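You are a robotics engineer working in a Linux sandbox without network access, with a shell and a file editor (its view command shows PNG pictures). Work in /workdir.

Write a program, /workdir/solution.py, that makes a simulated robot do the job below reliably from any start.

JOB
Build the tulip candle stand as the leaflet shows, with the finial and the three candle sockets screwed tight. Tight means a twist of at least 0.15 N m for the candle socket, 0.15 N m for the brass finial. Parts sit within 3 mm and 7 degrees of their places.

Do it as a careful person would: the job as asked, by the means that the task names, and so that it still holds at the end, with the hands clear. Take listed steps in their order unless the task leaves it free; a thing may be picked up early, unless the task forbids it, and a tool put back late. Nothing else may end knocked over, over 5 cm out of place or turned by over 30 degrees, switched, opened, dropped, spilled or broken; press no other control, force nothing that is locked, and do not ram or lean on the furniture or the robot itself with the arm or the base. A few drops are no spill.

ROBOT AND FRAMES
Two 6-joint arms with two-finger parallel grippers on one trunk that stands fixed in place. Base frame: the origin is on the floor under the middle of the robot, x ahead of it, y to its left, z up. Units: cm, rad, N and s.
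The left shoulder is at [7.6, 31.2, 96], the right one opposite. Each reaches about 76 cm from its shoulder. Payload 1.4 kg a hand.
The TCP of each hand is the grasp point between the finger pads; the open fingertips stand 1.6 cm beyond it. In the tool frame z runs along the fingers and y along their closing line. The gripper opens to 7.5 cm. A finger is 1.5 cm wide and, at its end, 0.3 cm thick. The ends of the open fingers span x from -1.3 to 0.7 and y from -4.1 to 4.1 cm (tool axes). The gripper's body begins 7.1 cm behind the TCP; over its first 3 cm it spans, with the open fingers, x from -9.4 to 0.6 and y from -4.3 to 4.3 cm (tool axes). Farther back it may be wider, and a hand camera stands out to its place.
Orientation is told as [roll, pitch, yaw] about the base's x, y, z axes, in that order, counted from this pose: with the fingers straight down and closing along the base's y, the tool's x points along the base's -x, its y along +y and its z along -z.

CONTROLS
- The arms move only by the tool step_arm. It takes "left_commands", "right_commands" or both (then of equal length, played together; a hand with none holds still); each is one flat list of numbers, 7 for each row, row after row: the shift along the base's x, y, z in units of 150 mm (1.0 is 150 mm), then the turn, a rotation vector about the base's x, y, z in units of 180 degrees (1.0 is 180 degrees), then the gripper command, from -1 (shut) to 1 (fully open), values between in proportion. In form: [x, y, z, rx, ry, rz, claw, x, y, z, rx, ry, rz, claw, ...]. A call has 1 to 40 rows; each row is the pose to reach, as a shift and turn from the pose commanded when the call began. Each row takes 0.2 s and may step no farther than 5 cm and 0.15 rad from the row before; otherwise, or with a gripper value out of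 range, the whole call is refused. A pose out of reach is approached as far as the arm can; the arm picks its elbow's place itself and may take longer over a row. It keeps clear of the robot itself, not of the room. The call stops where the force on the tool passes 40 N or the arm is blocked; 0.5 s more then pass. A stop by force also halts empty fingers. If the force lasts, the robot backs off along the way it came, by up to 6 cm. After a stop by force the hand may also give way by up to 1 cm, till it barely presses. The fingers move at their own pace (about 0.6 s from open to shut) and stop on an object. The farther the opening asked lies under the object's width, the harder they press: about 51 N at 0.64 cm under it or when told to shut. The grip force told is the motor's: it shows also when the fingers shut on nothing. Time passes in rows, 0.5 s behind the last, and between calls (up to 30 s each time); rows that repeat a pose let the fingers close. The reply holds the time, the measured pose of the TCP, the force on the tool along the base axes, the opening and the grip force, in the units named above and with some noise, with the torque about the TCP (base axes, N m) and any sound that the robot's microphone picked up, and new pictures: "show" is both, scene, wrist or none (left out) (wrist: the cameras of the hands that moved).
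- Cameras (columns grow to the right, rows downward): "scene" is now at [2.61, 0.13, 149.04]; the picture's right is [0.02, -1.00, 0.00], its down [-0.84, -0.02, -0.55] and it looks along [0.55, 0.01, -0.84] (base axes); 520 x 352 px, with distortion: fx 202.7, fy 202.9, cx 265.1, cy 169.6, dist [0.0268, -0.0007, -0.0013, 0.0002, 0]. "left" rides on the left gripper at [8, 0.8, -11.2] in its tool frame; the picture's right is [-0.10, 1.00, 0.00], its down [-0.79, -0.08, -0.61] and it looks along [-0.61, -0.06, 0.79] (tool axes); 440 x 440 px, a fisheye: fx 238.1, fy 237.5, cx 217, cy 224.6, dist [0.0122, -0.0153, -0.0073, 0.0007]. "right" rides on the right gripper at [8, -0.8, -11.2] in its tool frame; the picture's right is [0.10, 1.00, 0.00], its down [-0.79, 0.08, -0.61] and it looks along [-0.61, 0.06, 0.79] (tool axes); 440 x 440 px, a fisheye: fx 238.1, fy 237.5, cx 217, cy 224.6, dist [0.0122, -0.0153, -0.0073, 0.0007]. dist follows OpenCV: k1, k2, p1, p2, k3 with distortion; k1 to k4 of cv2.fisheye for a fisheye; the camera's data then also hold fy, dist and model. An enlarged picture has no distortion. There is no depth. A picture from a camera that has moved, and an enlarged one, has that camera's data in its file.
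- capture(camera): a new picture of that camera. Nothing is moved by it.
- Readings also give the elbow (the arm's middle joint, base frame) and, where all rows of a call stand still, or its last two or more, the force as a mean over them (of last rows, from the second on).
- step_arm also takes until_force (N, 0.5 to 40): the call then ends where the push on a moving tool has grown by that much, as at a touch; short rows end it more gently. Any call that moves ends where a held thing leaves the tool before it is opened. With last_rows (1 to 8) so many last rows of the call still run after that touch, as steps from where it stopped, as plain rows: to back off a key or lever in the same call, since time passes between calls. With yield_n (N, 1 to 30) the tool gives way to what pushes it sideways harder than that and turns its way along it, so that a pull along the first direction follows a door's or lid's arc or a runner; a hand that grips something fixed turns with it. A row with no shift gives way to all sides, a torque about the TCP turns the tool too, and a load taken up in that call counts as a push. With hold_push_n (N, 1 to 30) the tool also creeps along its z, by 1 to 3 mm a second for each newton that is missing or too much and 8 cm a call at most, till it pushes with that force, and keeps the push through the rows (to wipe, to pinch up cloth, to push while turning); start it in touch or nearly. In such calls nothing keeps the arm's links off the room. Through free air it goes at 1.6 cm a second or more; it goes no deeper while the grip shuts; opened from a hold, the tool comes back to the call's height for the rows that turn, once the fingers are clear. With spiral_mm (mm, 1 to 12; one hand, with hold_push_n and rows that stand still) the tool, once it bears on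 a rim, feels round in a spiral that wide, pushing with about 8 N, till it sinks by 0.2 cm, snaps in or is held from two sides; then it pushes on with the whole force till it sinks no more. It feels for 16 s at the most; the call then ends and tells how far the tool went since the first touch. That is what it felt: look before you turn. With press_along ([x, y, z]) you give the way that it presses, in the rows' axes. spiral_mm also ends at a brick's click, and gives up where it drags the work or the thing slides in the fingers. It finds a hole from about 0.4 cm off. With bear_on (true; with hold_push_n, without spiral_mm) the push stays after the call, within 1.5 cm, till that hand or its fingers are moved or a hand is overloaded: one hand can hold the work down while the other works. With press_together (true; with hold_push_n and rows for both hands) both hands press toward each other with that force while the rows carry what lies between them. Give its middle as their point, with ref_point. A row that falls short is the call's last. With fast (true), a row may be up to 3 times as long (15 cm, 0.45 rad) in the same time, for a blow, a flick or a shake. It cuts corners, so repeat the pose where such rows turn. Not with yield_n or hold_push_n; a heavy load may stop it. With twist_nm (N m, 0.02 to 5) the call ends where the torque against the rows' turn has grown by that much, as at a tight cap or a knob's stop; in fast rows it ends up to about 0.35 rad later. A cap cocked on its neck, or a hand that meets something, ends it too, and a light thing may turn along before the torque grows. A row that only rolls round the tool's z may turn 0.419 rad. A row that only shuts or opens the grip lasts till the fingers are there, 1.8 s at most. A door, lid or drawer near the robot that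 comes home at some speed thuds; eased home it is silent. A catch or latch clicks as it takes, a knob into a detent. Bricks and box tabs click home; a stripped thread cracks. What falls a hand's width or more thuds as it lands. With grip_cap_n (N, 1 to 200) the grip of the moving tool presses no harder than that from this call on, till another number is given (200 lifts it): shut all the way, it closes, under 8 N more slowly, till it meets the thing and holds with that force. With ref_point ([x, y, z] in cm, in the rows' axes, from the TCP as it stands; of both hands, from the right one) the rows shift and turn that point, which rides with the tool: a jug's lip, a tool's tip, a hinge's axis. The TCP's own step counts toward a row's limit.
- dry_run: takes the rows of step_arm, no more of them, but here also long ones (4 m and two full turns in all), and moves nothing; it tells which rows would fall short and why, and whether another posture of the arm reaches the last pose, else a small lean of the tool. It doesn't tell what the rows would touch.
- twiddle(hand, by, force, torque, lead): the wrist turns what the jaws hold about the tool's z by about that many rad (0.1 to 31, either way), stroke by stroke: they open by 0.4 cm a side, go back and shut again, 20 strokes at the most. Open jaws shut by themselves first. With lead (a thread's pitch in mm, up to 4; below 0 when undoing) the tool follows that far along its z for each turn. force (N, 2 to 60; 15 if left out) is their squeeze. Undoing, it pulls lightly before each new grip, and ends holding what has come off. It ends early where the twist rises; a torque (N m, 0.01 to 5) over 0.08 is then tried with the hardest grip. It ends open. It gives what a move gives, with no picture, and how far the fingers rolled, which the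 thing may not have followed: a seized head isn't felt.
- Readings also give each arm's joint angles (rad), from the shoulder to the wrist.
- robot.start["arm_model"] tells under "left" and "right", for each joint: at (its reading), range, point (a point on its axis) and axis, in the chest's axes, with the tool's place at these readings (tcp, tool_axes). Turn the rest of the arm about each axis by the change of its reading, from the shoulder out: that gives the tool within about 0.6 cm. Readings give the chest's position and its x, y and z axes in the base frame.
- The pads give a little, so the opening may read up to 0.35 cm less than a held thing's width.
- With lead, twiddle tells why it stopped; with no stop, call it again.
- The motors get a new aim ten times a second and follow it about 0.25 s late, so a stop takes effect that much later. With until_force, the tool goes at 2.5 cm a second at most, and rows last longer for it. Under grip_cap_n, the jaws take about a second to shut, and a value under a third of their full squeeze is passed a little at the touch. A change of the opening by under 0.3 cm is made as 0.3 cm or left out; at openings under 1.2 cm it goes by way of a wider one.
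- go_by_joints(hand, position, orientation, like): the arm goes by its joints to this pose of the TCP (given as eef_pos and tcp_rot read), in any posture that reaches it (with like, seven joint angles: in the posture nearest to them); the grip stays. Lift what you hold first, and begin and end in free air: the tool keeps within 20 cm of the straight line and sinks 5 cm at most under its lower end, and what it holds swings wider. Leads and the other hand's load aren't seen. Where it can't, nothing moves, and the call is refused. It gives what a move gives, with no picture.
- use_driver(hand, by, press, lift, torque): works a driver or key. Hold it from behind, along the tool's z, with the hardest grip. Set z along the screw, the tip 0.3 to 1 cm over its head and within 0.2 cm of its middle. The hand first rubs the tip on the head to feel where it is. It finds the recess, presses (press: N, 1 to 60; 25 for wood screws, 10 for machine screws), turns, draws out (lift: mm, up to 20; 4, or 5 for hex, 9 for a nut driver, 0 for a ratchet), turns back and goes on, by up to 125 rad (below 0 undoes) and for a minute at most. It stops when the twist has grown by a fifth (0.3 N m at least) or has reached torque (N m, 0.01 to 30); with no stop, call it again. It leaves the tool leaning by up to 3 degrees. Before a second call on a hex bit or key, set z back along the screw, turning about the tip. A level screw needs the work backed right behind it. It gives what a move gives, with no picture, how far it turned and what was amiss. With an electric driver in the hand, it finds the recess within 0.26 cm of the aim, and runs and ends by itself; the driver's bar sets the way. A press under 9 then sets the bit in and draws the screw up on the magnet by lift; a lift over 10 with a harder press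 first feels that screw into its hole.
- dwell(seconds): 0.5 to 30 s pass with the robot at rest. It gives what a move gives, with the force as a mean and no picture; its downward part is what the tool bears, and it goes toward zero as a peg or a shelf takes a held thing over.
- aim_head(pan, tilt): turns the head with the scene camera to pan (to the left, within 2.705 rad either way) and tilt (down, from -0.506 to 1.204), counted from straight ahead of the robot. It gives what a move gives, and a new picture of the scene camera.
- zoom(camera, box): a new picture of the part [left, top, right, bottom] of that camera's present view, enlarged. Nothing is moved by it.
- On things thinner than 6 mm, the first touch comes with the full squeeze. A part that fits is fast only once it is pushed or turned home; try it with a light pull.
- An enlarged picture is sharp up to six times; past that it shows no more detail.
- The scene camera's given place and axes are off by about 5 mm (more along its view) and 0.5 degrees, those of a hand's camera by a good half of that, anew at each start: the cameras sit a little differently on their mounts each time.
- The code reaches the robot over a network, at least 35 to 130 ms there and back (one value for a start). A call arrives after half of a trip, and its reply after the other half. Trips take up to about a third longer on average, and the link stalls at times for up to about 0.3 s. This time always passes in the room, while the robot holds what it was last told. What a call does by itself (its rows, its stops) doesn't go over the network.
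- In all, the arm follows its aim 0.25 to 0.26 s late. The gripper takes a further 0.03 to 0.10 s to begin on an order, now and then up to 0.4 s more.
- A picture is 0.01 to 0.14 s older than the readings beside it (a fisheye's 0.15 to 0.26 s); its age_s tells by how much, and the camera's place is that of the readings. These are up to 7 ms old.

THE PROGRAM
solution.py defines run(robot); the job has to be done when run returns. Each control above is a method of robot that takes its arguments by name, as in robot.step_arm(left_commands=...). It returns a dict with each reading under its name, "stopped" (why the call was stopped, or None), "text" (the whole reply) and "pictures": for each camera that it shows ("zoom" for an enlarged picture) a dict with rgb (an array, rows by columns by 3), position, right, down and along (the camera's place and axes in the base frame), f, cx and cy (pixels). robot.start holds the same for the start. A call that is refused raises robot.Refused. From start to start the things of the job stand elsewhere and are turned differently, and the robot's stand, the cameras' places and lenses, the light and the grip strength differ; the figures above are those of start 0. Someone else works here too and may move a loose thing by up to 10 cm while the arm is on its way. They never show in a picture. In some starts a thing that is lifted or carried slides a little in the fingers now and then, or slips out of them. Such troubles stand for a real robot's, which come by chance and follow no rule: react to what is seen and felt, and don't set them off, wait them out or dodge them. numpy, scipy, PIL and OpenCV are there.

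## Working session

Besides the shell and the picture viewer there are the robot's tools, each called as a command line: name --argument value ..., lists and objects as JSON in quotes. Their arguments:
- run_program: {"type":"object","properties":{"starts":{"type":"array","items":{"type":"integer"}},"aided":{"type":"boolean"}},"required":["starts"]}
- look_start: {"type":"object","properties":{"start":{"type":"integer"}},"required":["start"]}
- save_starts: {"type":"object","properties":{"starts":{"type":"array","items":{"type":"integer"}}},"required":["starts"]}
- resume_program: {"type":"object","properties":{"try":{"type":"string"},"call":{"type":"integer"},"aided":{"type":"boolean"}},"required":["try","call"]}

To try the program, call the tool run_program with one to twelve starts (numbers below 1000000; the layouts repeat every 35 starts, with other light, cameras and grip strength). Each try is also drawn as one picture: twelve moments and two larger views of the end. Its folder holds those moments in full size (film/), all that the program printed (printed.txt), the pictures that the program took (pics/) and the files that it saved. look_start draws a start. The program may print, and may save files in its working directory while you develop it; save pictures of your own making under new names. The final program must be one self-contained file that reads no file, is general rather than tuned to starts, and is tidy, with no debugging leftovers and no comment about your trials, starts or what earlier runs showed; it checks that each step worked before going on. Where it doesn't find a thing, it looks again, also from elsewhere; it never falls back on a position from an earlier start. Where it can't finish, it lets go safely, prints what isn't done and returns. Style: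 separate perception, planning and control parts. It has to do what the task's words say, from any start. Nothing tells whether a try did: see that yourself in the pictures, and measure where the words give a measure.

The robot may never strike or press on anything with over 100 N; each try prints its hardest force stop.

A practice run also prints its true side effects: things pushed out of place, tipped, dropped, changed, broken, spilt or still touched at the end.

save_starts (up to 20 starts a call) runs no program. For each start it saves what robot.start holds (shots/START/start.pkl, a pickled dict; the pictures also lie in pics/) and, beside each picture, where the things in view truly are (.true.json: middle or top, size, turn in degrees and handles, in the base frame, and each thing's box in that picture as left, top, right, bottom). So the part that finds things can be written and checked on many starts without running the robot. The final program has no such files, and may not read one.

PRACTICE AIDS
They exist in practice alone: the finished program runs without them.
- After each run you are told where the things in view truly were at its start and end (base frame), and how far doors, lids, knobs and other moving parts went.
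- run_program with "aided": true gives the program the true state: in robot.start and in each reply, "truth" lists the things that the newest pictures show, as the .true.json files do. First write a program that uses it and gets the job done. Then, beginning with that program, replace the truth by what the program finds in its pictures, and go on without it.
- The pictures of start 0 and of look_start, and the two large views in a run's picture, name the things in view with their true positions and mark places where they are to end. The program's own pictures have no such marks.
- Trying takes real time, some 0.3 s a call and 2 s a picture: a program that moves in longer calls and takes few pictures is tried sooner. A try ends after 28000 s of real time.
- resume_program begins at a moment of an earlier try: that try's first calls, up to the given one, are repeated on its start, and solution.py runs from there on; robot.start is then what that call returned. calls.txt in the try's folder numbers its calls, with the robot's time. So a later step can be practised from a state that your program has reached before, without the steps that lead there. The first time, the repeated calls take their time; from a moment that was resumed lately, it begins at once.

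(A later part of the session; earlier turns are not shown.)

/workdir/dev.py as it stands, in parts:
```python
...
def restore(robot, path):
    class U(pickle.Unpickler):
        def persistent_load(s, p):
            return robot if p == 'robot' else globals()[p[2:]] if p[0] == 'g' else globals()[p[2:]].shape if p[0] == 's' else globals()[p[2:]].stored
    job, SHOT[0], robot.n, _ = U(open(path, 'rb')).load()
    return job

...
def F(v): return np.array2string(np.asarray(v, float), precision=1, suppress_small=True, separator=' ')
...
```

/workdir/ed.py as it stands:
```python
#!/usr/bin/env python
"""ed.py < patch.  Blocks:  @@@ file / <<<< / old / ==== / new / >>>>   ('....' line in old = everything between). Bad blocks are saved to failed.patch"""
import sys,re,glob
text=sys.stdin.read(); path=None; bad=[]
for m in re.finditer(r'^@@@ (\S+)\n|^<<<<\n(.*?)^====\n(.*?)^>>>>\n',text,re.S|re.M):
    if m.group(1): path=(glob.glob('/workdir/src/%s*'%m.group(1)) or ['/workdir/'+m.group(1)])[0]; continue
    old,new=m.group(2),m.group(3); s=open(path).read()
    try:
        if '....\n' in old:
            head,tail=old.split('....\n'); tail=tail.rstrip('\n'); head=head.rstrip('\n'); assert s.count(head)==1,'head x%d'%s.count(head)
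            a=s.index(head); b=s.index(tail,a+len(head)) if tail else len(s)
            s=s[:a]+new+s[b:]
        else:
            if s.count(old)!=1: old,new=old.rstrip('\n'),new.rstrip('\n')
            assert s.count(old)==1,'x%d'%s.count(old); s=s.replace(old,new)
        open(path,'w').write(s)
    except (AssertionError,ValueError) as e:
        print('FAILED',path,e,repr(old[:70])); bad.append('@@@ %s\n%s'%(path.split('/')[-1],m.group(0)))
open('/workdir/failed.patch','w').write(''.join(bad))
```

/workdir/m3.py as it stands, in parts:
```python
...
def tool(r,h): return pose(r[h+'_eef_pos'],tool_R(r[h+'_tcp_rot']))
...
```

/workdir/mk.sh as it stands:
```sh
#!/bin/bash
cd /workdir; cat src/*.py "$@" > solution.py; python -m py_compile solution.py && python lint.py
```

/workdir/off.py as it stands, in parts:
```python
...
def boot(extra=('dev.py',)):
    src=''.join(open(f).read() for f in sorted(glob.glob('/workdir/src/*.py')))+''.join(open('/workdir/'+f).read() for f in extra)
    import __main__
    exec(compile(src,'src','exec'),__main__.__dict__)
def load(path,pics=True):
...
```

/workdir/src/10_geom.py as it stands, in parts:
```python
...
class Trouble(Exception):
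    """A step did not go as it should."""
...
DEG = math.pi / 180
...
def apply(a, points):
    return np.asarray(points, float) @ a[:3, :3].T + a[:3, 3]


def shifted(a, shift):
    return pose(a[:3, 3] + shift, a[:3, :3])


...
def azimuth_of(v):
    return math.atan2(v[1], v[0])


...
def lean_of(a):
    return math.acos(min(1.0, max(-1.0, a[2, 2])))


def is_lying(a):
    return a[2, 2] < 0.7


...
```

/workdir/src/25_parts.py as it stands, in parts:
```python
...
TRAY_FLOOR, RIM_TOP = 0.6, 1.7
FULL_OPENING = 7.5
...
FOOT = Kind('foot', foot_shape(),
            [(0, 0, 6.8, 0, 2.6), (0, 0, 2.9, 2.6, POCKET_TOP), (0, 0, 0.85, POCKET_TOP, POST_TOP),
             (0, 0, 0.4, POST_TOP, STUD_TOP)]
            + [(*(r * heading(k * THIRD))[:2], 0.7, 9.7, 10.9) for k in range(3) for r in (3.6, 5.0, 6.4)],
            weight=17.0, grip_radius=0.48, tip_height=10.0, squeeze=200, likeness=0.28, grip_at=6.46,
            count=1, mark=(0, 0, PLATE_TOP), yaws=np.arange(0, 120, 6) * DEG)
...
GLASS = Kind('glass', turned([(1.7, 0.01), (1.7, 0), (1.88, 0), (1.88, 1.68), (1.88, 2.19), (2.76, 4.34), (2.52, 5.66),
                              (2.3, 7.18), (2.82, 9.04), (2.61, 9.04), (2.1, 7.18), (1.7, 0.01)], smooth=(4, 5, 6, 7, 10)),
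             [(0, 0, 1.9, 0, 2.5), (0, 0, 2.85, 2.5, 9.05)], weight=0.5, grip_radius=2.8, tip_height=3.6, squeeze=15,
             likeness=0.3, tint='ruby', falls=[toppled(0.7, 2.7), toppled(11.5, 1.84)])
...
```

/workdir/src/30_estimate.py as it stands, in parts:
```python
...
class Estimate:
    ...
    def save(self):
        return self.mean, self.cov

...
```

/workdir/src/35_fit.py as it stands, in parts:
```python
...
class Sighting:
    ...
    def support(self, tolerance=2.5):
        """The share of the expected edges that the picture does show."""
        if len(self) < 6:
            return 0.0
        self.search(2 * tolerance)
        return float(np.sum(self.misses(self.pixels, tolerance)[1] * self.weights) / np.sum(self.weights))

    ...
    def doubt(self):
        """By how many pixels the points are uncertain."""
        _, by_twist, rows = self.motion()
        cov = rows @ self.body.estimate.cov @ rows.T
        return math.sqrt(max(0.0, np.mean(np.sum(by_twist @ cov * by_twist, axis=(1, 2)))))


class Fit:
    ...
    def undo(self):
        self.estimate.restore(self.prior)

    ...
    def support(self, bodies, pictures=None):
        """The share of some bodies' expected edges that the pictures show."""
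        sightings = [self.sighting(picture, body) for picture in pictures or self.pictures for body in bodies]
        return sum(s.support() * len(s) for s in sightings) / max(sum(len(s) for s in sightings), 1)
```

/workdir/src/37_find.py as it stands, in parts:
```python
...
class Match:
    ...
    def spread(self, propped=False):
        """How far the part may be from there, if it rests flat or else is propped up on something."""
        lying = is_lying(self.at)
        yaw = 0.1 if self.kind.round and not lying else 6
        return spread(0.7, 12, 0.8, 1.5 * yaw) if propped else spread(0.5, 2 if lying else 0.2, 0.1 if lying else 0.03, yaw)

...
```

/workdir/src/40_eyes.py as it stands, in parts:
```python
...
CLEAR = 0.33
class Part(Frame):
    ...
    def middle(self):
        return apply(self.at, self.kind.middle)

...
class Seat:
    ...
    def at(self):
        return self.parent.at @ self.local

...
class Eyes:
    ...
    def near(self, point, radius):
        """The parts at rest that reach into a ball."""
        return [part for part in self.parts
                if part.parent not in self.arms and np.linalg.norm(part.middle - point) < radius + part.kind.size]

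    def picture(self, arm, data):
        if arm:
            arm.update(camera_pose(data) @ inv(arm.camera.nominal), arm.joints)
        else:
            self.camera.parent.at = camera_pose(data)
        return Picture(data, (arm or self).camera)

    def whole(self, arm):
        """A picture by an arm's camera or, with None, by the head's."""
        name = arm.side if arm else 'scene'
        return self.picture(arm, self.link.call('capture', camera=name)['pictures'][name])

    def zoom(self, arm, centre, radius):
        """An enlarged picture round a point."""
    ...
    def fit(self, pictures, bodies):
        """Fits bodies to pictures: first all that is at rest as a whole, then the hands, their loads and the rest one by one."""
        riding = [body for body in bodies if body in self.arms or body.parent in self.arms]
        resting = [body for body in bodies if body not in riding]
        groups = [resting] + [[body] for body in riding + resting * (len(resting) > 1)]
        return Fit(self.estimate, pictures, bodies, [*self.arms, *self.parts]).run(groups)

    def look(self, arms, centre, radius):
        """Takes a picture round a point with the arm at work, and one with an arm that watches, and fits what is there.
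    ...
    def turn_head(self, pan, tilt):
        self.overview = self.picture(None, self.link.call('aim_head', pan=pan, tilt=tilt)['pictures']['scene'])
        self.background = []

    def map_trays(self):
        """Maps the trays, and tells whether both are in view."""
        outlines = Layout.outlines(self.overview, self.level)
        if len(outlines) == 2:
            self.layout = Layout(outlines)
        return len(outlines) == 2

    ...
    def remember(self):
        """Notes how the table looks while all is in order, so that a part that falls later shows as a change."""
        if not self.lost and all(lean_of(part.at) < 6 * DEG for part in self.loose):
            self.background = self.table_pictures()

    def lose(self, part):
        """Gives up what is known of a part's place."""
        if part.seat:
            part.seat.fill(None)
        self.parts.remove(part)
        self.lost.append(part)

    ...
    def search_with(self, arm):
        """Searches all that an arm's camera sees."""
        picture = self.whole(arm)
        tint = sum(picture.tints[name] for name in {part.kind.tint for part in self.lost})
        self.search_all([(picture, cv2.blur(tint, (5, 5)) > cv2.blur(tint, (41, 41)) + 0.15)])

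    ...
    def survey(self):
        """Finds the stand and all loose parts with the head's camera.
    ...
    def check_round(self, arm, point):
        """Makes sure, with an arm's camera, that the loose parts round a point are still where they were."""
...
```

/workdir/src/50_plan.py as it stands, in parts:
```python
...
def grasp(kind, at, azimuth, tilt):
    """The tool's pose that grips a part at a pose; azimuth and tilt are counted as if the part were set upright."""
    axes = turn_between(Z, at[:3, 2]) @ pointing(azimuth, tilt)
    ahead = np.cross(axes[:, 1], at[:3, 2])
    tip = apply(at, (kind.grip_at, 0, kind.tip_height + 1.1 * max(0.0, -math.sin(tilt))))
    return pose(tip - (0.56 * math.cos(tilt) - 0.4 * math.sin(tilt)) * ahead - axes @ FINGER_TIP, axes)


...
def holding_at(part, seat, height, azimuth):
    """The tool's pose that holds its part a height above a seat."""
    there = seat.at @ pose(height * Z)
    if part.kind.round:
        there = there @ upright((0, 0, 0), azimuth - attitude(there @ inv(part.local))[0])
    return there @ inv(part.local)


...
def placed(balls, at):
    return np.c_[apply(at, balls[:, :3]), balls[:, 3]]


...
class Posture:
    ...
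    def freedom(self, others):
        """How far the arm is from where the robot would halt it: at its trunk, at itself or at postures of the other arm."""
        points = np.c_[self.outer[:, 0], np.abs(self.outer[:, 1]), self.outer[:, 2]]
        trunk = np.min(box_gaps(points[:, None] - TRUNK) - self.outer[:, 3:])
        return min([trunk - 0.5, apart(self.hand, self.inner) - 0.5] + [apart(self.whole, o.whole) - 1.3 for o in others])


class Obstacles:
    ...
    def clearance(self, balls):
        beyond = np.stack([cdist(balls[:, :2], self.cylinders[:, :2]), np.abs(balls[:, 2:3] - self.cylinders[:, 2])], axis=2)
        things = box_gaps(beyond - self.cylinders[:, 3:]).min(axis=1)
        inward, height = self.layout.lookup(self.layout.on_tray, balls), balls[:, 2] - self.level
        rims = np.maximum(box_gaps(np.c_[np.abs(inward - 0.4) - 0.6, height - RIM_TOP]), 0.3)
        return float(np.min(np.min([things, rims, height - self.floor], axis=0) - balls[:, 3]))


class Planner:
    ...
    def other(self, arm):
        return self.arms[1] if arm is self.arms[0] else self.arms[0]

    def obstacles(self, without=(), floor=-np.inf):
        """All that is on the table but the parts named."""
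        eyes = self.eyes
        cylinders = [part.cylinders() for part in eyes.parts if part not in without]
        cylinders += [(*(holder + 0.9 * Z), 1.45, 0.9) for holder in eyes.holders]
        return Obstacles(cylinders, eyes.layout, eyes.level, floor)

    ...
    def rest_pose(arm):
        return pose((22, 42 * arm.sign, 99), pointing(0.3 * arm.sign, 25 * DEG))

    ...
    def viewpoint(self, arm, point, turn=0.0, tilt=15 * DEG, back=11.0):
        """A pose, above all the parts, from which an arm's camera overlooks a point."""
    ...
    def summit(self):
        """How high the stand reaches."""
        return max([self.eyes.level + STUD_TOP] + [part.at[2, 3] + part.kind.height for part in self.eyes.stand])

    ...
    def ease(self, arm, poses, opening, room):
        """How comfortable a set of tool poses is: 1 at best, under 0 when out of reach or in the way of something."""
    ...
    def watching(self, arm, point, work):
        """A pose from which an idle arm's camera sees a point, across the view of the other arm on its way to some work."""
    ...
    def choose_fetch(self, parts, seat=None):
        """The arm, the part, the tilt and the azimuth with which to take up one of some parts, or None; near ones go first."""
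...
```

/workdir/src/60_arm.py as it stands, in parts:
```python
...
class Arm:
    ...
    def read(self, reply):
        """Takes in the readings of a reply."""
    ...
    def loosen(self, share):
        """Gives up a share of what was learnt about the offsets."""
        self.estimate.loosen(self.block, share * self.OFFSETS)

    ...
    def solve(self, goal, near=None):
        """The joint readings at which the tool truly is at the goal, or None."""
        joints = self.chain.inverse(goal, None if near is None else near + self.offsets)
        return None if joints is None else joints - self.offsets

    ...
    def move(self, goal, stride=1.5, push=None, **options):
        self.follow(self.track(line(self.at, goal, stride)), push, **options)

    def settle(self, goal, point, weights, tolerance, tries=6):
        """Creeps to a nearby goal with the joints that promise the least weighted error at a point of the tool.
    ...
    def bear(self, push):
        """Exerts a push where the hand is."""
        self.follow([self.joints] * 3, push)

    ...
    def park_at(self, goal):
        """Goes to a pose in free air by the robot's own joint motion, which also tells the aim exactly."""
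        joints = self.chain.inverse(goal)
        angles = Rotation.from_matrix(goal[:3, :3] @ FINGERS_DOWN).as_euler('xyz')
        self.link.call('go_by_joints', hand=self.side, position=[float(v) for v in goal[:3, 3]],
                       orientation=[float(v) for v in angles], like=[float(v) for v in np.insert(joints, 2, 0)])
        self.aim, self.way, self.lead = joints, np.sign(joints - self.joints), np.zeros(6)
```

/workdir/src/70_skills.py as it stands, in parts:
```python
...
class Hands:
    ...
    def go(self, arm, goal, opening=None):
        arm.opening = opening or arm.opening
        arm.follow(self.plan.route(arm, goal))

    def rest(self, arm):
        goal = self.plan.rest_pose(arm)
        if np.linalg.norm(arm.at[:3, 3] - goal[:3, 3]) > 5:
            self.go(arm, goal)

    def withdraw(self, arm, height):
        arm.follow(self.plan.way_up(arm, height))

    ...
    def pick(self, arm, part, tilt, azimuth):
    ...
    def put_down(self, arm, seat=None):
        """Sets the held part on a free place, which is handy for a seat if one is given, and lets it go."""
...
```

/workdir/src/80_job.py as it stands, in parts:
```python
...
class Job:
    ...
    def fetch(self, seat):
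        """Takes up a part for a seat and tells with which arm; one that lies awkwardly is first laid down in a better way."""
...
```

```bash
cd /workdir; python - <<'E'
import re,glob
import numpy as np
d={}
for f in glob.glob('/workdir/runs/021_start*/log.txt'):
    for l in open(f):
        if 'calibrate' in l and '#' in l and 'foot' not in l:
            for n,s,c in re.findall(r'(\w+) ([0-9.]+)/(\d+) d',l): d.setdefault(n,[]).append((float(s),int(c)))
for n,v in d.items(): print(n,len(v),sorted(v)[:6],np.median([a for a,b in v]))
E
./ed.py <<'E'
@@@ 70
<<<<
        eyes.fit([eyes.whole(arm)], [arm, *(part for part in eyes.loose if np.linalg.norm(part.middle[:2] - tray) < 20)])
====
        eyes.fit([eyes.whole(arm)], [arm, *(part for part in eyes.loose if np.linalg.norm(part.middle[:2] - tray) < 20)])
        if eyes.lost:
            eyes.search_with(arm)
>>>>
<<<<
    @staticmethod
    def confirm(fit, part, least=CLEAR):
....
    def clasp(self, arm, kind, squeeze):
====
    def confirm(self, fit, part, least=CLEAR):
        """Makes sure that a part, or the foot with all that is on it, shows in the pictures of a fit."""
        if fit.support(self.eyes.stand if part is self.eyes.foot else [part]) < least:
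            fit.undo()
            if part in self.eyes.loose:
                self.eyes.doubt(part)
            raise Trouble('the %s is not where it was' % part.kind)

    def examine(self, part):
        """Looks closely, with the head and with a hand, at a part that was found out of its place."""
        eyes, centre = self.eyes, part.middle
        overhead = eyes.zoom(None, centre, part.kind.size + 3)
        arm = min(eyes.arms, key=lambda arm: np.linalg.norm(centre - arm.chain.base) + 15 * bool(arm.held))
        self.go(arm, self.plan.viewpoint(arm, centre))
        eyes.fit([eyes.whole(arm)], [arm, *(other for other in eyes.near(centre, 15) if not other.rivals)])
        eyes.examine(part, [overhead, eyes.zoom(arm, centre, part.kind.size + 4)])
        self.rest(arm)

    def approach(self, arm, part, goal, lift):
        """Brings the open fingers straight down round a part; goal tells the tool's pose from where the part is seen."""
        kind = part.kind
        centre = lambda: apply(part.at, (3, 0, 11) if kind is FOOT else (kind.middle + kind.grip_point) / 2)
        radius = 1.25 * min(kind.size, 5)
        self.go(arm, self.plan.overhead(arm, goal(), lift), kind.opening)
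        if part in self.eyes.loose:
            self.eyes.check_round(arm, part.middle)
        arm.move(shifted(goal(), lift * Z), 1.0)
        part.loosen(spread(0.3, 1, 0.05, 3) if is_lying(part.at) else spread(0.15, 0, 0, 0.1 if kind.round else 1))
        for _ in range(3):
            self.confirm(self.eyes.look([arm], centre() + Z, max(7, radius)), part)
            off = np.linalg.norm(goal()[:2, 3] - arm.at[:2, 3])
            if off > 0.3:
                arm.move(shifted(goal(), lift * Z), 0.5)
            if off < 0.8:
                break
        for _ in range(2):
            arm.move(goal(), 0.5)
            touches, short = arm.force[2] > TOUCH, arm.at[2, 3] - goal()[2, 3]
            if touches or short < 0.4:
                break
        if short > 0.7:
            raise Trouble('the fingers met something on their way to the %s' % kind)
        self.confirm(self.eyes.look([arm], centre(), max(4.5, radius)), part, 0.25)
        end = goal()
        if touches:
            end[2, 3] = max(end[2, 3], arm.at[2, 3] + 0.15)
            arm.move(end, 0.3)
        arm.settle(end, 0 * Z, np.array([1, 1, 0.7, 4, 4, 4]), 0.13)

>>>>
<<<<
        try:
            self.approach(arm, part, lambda: grasp(kind, part.at, part.yaw + turn, tilt), kind.lift)
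            self.clasp(arm, kind, kind.squeeze)
        except Trouble:
            self.eyes.doubt(part)
            raise
====
        self.approach(arm, part, lambda: grasp(kind, part.at, part.yaw + turn, tilt), kind.lift)
        self.clasp(arm, kind, kind.squeeze)
>>>>
<<<<
        view = self.plan.watching(watcher, apply(seat.at, (0, 0, min(seat.entry, 4))), arm.camera.at[:3, 3])
====
        view = self.plan.watching(watcher, apply(seat.at, (0, 0, min(seat.entry, 4))), holding_at(part, seat, 0, azimuth))
>>>>
<<<<
STROKE_TWIST, TIGHT_TWIST, FIRM_SQUEEZE, PROOF_TURN = 0.22, 0.28, 48, 15 * DEG
====
STROKE_TWIST, TIGHT_TWIST, FIRM_SQUEEZE, PROOF_TURN = 0.22, 0.28, 48, 15 * DEG
TOUCH = 3.5
>>>>
@@@ 50
<<<<
    def hover(self, seat):
====
    def overhead(self, arm, tool, lift):
        """The tool's pose lifted till it would clear any loose part or, where that is too much, at least by a lift."""
        room, clear = self.obstacles(), self.eyes.level + LOOSE_TOP + 2.5 - tool[2, 3]
        heights = (height for height in np.arange(clear, lift, -1.5)
                   if self.ease(arm, [shifted(tool, height * Z)], FULL_OPENING, room) > 0.05)
        return shifted(tool, next(heights, lift) * Z)

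    def hover(self, seat):
>>>>
<<<<
        def gap_at(joints):
            posture = self.posture(arm, joints)
            return min(room.clearance(np.vstack([posture.balls, placed(load, posture.at)])), 0.6 + 2 * posture.freedom(others))
====
        def gap_at(joints, across=True):
            posture = self.posture(arm, joints)
            balls = np.vstack([posture.balls, placed(load, posture.at)])
            above = max(0.9, balls[:, 2].min() - self.eyes.level - LOOSE_TOP + 1.8) if across else np.inf
            return min(room.clearance(balls), above, 0.6 + 2 * posture.freedom(others))
>>>>
<<<<
            top, there = arm.solve(via, joints), gap_at(joints)
====
            top, there = arm.solve(via, joints), gap_at(joints, False)
>>>>
<<<<
            gaps = [gap_at(joints + share * (top - joints)) for share in (0.25, 0.5, 0.75)]
====
            gaps = [gap_at(joints + share * (top - joints), False) for share in (0.25, 0.5, 0.75)]
>>>>
<<<<
        """A track of joint readings from where the arm is up, across and down to a goal."""
====
        """A track of joint readings from where the arm is up, across and down to a goal.

        If it can, it crosses higher than any loose part reaches, as one may have been moved.
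        """
>>>>
<<<<
TILTS = np.array([30, 35, 25, 40, 20, 45, 15, 10]) * DEG
====
TILTS = np.array([30, 35, 25, 40, 20, 45, 15, 10]) * DEG
LOOSE_TOP = TRAY_FLOOR + GLASS.height
>>>>
@@@ 80
<<<<
    ATTEMPTS = 6
====
    ATTEMPTS = 8
>>>>
<<<<
                print('Trouble:', trouble)
        raise Trouble('no attempt worked')
====
                print('Trouble:', trouble)
                self.plan.setbacks += [arm.at for arm in self.arms]
        raise Trouble('no attempt worked')
>>>>
<<<<
            arm.bear(arm.bearing_force)
            self.hands.withdraw(arm, float(np.clip(self.plan.summit() + 3 - arm.at[2, 3], 0, 7)) + 1)
====
            with suppress(Stop):
                arm.bear(arm.bearing_force)
                self.hands.withdraw(arm, float(np.clip(self.plan.summit() + 3 - arm.at[2, 3], 0, 7)) + 1)
>>>>
<<<<
            self.eyes.survey()

    def need(self, kind):
....
    def calibrate(self, arm, tray):
====
            self.eyes.survey()
            self.examine()

    def examine(self):
        for part in self.eyes.loose:
            if part.rivals:
                self.hands.examine(part)

    def need(self, kind):
        """The parts of a kind that stand ready; if none is known, it looks for them with the hands' cameras too."""
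        eyes = self.eyes
        ready = lambda: [part for part in eyes.parts if part.kind is kind and not part.seat]
        middle, *trays = eyes.layout.places
        for arm, place in zip(self.arms * 2, (*trays, middle, middle)):
            if not ready():
                self.hands.go(arm, self.plan.viewpoint(arm, np.r_[place, 0]), FULL_OPENING)
                eyes.search_with(arm)
                self.hands.rest(arm)
                self.examine()
        if not ready():
            raise Trouble('no %s is to be seen' % kind)
        return ready()

    def look_round(self):
        for arm in self.arms:
            arm.park_at(self.plan.rest_pose(arm))
        for pan, tilt in ((0.0, 1.0), (0.0, 0.85), (0.25, 1.1), (-0.25, 1.1)):
            self.eyes.turn_head(pan, tilt)
            if self.eyes.map_trays():
                self.eyes.survey()
                return self.need(FOOT)
        raise Trouble('the trays are not to be seen')

>>>>
<<<<
        self.hands.calibrate(arm, tray)
        self.hands.rest(arm)
====
        self.hands.calibrate(arm, tray)
        self.hands.rest(arm)
        self.eyes.map_trays()
        self.examine()
>>>>
<<<<
        """Takes up a part for a seat and tells with which arm; one that lies awkwardly is first laid down in a better way."""
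....
            self.hands.pick(*move)
====
        """Takes up a part for a seat and tells with which arm.

        One that lies awkwardly is first laid down in a better way; where it is hemmed in, a neighbour is moved.
        """
        for arm in self.arms:
            self.hands.rest(arm)
        self.eyes.remember()
        parts = [seat.part] if seat.part else self.need(seat.kind)
        choice = self.plan.choose_fetch(parts, seat)
        neighbours = [other for other in self.eyes.near(parts[0].middle, parts[0].kind.size + 2) if other in self.eyes.loose]
        if choice is None and (move := self.plan.choose_fetch(parts) or self.plan.choose_fetch(neighbours)):
>>>>
<<<<
            self.hands.put_down(move[0], seat)
====
            self.hands.put_down(move[0], seat if move[1] in parts else None)
>>>>
<<<<
        self.rest(self.plan.other(arm))
====
>>>>
E
./mk.sh dev.py; sed -n '/def fetch/,/def mount/p' src/80_job.py
```

```text
left 12 [(0.85, 168), (0.86, 172), (0.87, 166), (0.87, 166), (0.87, 168), (0.87, 170)] 0.875
branch 36 [(0.43, 216), (0.43, 245), (0.44, 266), (0.44, 266), (0.45, 243), (0.45, 254)] 0.51
disc 12 [(0.77, 188), (0.78, 189), (0.79, 188), (0.79, 189), (0.79, 189), (0.81, 188)] 0.81
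right 12 [(0.78, 164), (0.78, 170), (0.8, 166), (0.8, 168), (0.82, 164), (0.82, 166)] 0.82
glass 36 [(0.55, 313), (0.56, 401), (0.58, 386), (0.59, 435), (0.6, 237), (0.6, 389)] 0.66
pan 12 [(0.62, 371), (0.62, 373), (0.62, 376), (0.65, 370), (0.66, 370), (0.66, 371)] 0.665
FAILED /workdir/src/80_job.py x0 '        self.rest(self.plan.other(arm))'
unused globals ['COUNT', 'REC', 'os', 'things', 'time']
unused members ['colour', 'last', 'np', 'persistent_id', 'truth']
unknown attrs ['apply', 'as_euler', 'as_matrix', 'as_rotvec', 'default_rng', 'equations', 'from_euler', 'from_matrix', 'from_rotvec', 'fromarray', 'laplace']
long lines 20
    def fetch(self, seat):
        """Takes up a part for a seat and tells with which arm.

        One that lies awkwardly is first laid down in a better way; where it is hemmed in, a neighbour is moved.
        """
        for arm in self.arms:
            self.hands.rest(arm)
        self.eyes.remember()
        parts = [seat.part] if seat.part else self.need(seat.kind)
        choice = self.plan.choose_fetch(parts, seat)
        neighbours = [other for other in self.eyes.near(parts[0].middle, parts[0].kind.size + 2) if other in self.eyes.loose]
        if choice is None and (move := self.plan.choose_fetch(parts) or self.plan.choose_fetch(neighbours)):
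            self.hands.pick(*move)
            self.hands.put_down(move[0], seat if move[1] in parts else None)
            self.recover()
            choice = self.plan.choose_fetch(self.need(seat.kind), seat)
        if choice is None:
            raise Trouble('no arm can take a %s to its place' % seat.kind)
        self.hands.pick(*choice)
        return choice[0]

    def mount(self, seat):
```

```bash
cd /workdir; ./ed.py <<'E'
@@@ 70
<<<<
        kind, turn = part.kind, azimuth - part.yaw
        self.rest(self.plan.other(arm))
====
        kind, turn = part.kind, azimuth - part.yaw
>>>>
<<<<
    def rest(self, arm):
        goal = self.plan.rest_pose(arm)
        if np.linalg.norm(arm.at[:3, 3] - goal[:3, 3]) > 5:
            self.go(arm, goal)
====
    def is_out(self, arm):
        return np.linalg.norm((arm.at - self.plan.rest_pose(arm))[:3, 3]) > 4

    def rest(self, arm):
        if self.is_out(arm):
            self.go(arm, self.plan.rest_pose(arm))
>>>>
@@@ 80
<<<<
            with suppress(Stop):
                arm.bear(arm.bearing_force)
                self.hands.withdraw(arm, float(np.clip(self.plan.summit() + 3 - arm.at[2, 3], 0, 7)) + 1)
====
            if self.hands.is_out(arm):
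                with suppress(Stop):
                    arm.bear(arm.bearing_force)
                    self.hands.withdraw(arm, float(np.clip(self.plan.summit() + 3 - arm.at[2, 3], 0, 7)) + 1)
>>>>
<<<<
        for arm in self.arms:
            self.hands.rest(arm)
        self.eyes.remember()
====
        self.rest_hands()
        self.eyes.remember()
>>>>
<<<<
        for arm in sorted(self.arms, key=lambda arm: (bool(arm.held), -np.linalg.norm((arm.at - self.eyes.foot.at)[:2, 3]))):
====
        self.rest_hands(keep_hold)

    def rest_hands(self, keep_hold=False):
        """Takes the hands to their rest, the one that is least in the way first."""
        for arm in sorted(self.arms, key=lambda arm: (bool(arm.held), -np.linalg.norm((arm.at - self.eyes.foot.at)[:2, 3]))):
>>>>
<<<<
            arm = next((arm for arm in self.arms if arm.held), None) or self.fetch(seat)
====
            arm = next((arm for arm in self.arms if arm.held and arm.held.kind is kind), None) or self.fetch(seat)
>>>>
E
./mk.sh dev.py; cat > a24.py <<'E'
import sys,off,re,time,os,numpy as np,cv2
off.boot(('dev.py',))
s=int(sys.argv[1]); os.makedirs('v/t%d'%s,exist_ok=True)
R=off.load('runs/021_start%d/rec.pkl'%s); log=open('runs/021_start%d/log.txt'%s).read()
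class Dummy: pass
d=Dummy(); job=restore(d,'runs/021_start%d/ck_drop0.pkl'%s); os.chdir('v/t%d'%s)
eyes=job.eyes; eyes.doubts=[]; eyes.layout.places=None
for p in eyes.parts+eyes.lost: p.rivals=[]
for p in eyes.loose:
    if is_lying(p.at): eyes.lose(p)
big=lambda i: R[i][0]=='zoom' and R[i][1]['camera']=='scene' and R[i][1]['box'][3]-R[i][1]['box'][1]>85
zs=[i for i in range(len(R)-2) if big(i) and big(i+1) and big(i+2) and not big(i-1)]
drops={int(c):k for k,c in re.findall(r'DROP ([a-z ]+) \[.*?\] call (\d+)',log)}
pics=lambda i:[eyes.picture(None,R[i+k][2]['pictures']['zoom']) for k in range(3)]
import io,contextlib
prev=zs[0]
for i in zs[1:int(sys.argv[2])]:
    for a in job.arms: a.read(R[i-1][2])
    eyes.background=pics(prev); now=pics(i); eyes.table_pictures=lambda: now
    t0=time.time(); before={p:p.at for p in eyes.loose}
    print('--- call',i,[k for c,k in drops.items() if prev<c<i])
    with contextlib.redirect_stdout(io.StringIO()) as out: eyes.survey()
    truth=[t for k in range(3) for t in R[i+k][2].get('truth',[])]
    for p in eyes.loose:
        if p.rivals:
            riv=['%s%d:%.2f'%('L' if is_lying(m.at) else 'U' if m.shape is m.kind.shape else 'S',azimuth_of(m.at[:3,2] if is_lying(m.at) else m.at[:3,0])/DEG,m.score) for m in p.rivals]
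            with contextlib.redirect_stdout(io.StringIO()) as out: eyes.examine(p,now)
            sup=max(re.findall(r'0\.\d\d(?=/)',out.getvalue()),default='')
            t=min((t for t in truth if p.kind.name.split()[-1] in t['name']),key=lambda t:np.linalg.norm(np.array(t['centre'][:2])-p.middle[:2]),default=None)
            print('  ',p.kind,'OK' if p in eyes.parts else 'REJ',sup,F(p.middle),'lean %d yaw %d'%(lean_of(p.at)/DEG,p.yaw/DEG),'| truth',t and (t['centre'],t.get('tilt'),t.get('yaw')),' '.join(riv[:5]))
    print('   lost',[p.kind for p in eyes.lost],'%.0f s'%(time.time()-t0)); prev=i
E
(python a24.py 52 13 > v/o52.txt 2>&1 & python a24.py 43 13 > v/o43.txt 2>&1; wait); cut -c1-190 v/o52.txt v/o43.txt
```

```text
unused globals ['COUNT', 'REC', 'os', 'things', 'time']
unused members ['colour', 'last', 'np', 'persistent_id', 'truth']
unknown attrs ['apply', 'as_euler', 'as_matrix', 'as_rotvec', 'default_rng', 'equations', 'from_euler', 'from_matrix', 'from_rotvec', 'fromarray', 'laplace']
long lines 20
--- call 56 ['candle']
   candle OK 0.60 [39.2 21.2 77.8] lean 0 yaw 0 | truth ([39.4, 21.1, 77.7], 0, -89.0) U0:0.83 L-150:0.62 L29:0.59 U0:0.59 L-150:0.47
   candle OK 0.36 [41.1 22.3 75. ] lean 90 yaw 31 | truth ([39.4, 21.1, 77.7], 0, -89.0) L29:0.62 L-150:0.58 L-150:0.47
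   lost [] 14 s
--- call 76 ['branch']
   branch OK 0.51 [37.9 17.3 76.8] lean 0 yaw -91 | truth ([37.9, 16.9, 77.3], 5, -91.0) U-90:0.84 S-90:0.70 L9:0.51 U-100:0.48 U-80:0.48
   candle OK 0.46 [30.1 25.4 77.7] lean 21 yaw 0 | truth ([31.4, 26.4, 77.7], 0, -91.0) S0:0.54
   lost [] 18 s
--- call 96 ['candle socket']
   candle socket OK 0.67 [ 28.3 -16.4  75.3] lean 87 yaw -24 | truth ([28.4, -16.3, 75.4], 90, 68.0) U0:0.67 L-30:0.93 L160:0.83 L70:0.81 L-109:0.73
   lost [] 14 s
--- call 111 []
   lost [] 6 s
--- call 132 ['glass']
   glass OK 0.76 [ 33.2 -35.5  78.9] lean 0 yaw 0 | truth ([33.2, -35.3, 79.1], 0, -90.0) U0:0.74 L-50:0.58 L-40:0.50 L130:0.49 L150:0.45
   lost [] 12 s
--- call 157 ['candle']
   candle OK 0.79 [49.6 22.2 75.1] lean 89 yaw 14 | truth ([49.7, 21.9, 75.3], 90, -76.0) U0:0.49 L10:0.68 L-170:0.67 L180:0.52 L-160:0.52
   lost [] 19 s
--- call 180 ['branch']
   branch OK 0.55 [36.3 11.5 76.8] lean 18 yaw -76 | truth ([36.7, 11.3, 76.6], 19, -77.0) U-90:0.63 S-90:0.53 L19:0.50 L0:0.48 L-10:0.47
   lost [] 21 s
--- call 206 ['finial']
   finial OK 0.53 [34.3 10.1 76. ] lean 0 yaw 0 | truth None U0:0.76 L29:0.61 L0:0.59 L-19:0.58 L-109:0.52
   lost [] 15 s
--- call 227 ['candle socket']
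   candle socket OK 0.58 [ 38.8 -14.7  75.3] lean 88 yaw -112 | truth ([38.9, -14.6, 75.4], 90, 158.0) U0:0.68 L-109:0.99 L70:0.98 L160:0.82 L-30:0.76
   lost [] 17 s
--- call 250 ['wax pan']
   lost [wax pan] 6 s
--- call 273 ['glass']
   candle socket OK 0.67 [ 29.5 -13.1  75.3] lean 88 yaw 157 | truth ([29.7, -13.1, 75.4], 90, -112.0) U0:0.75 L-19:1.03 L160:0.96 L70:0.84 L-109:0.79
   lost [wax pan, glass] 19 s
--- call 288 []
   lost [wax pan, glass] 6 s
--- call 52 ['candle']
   candle OK 0.90 [44.   9.8 74.3] lean 91 yaw -90 | truth ([43.0, 10.8, 74.7], 90, 0.0) L-90:1.04 L90:0.94 L80:0.61 L-80:0.58 L-109:0.43
   candle OK 0.39 [42.6 11.  74.3] lean 89 yaw 89 | truth ([43.0, 10.8, 74.7], 90, 0.0) L90:0.85
   lost [] 19 s
--- call 66 []
   lost [] 4 s
--- call 85 ['branch']
   branch OK 0.45 [44.8 32.8 76.8] lean 7 yaw -108 | truth ([43.0, 32.9, 77.2], 23, -90.0) U-100:0.58 U-109:0.56 L0:0.51 U59:0.46 S-100:0.46
   lost [] 16 s
--- call 105 ['candle socket']
   candle socket OK 0.64 [ 42.5 -10.8  75. ] lean 0 yaw 0 | truth ([41.8, -10.0, 75.3], 0, -90.0) U0:1.09 L-19:0.94 L80:0.84 L-109:0.83 L170:0.80
   lost [] 16 s
--- call 125 ['glass']
   glass OK 0.67 [ 40.7 -17.8  77.2] lean 76 yaw 98 | truth ([40.2, -16.9, 77.5], 77, -136.0) U0:0.37 L100:0.77 L90:0.65 L-100:0.65 L-90:0.56
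   lost [] 22 s
--- call 150 []
   glass OK 0.65 [ 48.4 -23.5  77. ] lean 78 yaw -10 | truth ([47.9, -22.4, 77.4], 78, 109.0) U0:0.47 L-10:0.82 L180:0.62 L0:0.55 L160:0.53
   lost [] 21 s
--- call 172 ['candle']
   candle OK 0.64 [50.3 15.1 77. ] lean 0 yaw 0 | truth ([48.7, 15.9, 77.7], 0, -89.0) U0:0.79 L-160:0.62 U0:0.54 L10:0.48 L-150:0.45
   lost [] 17 s
--- call 185 []
   lost [] 5 s
--- call 208 ['finial']
   finial OK 0.52 [48.5 11.8 75. ] lean 88 yaw -20 | truth None U0:0.58 L-19:0.81 L160:0.65 L59:0.60 L-130:0.58
   candle OK 0.50 [61.9 24.5 77.6] lean 0 yaw 0 | truth ([60.5, 25.7, 77.7], 0, -90.0) S0:0.53
   lost [candle] 24 s
--- call 235 []
   finial OK 0.52 [48.6 11.8 75. ] lean 88 yaw -15 | truth None U0:0.53 L-10:0.72 L160:0.64 L59:0.60 L-30:0.57
   candle OK 0.91 [52.3 18.3 74.8] lean 90 yaw 55 | truth ([50.8, 19.1, 75.3], 90, -33.0) L59:0.74 L-120:0.69 L-120:0.59 L50:0.52 L-130:0.50
   candle OK 0.77 [52.  18.1 75.2] lean 89 yaw 56 | truth ([50.8, 19.1, 75.3], 90, -33.0) L-120:0.65 L-130:0.58 L59:0.55 L-130:0.52 L50:0.46
   lost [] 29 s
--- call 259 ['candle socket']
   candle socket OK 0.72 [ 50.5 -10.6  75. ] lean 0 yaw 0 | truth ([50.2, -18.9, 75.9], 0, -90.0) U0:1.08 L-10:1.05 L170:0.89 L-109:0.83 L80:0.82
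   lost [] 7 s
--- call 280 ['wax pan']
   wax pan OK 0.64 [ 52.2 -14.8  74.6] lean 17 yaw 0 | truth ([51.3, -13.4, 75.4], 21, -84.0) U0:0.62
   lost [] 4 s
```

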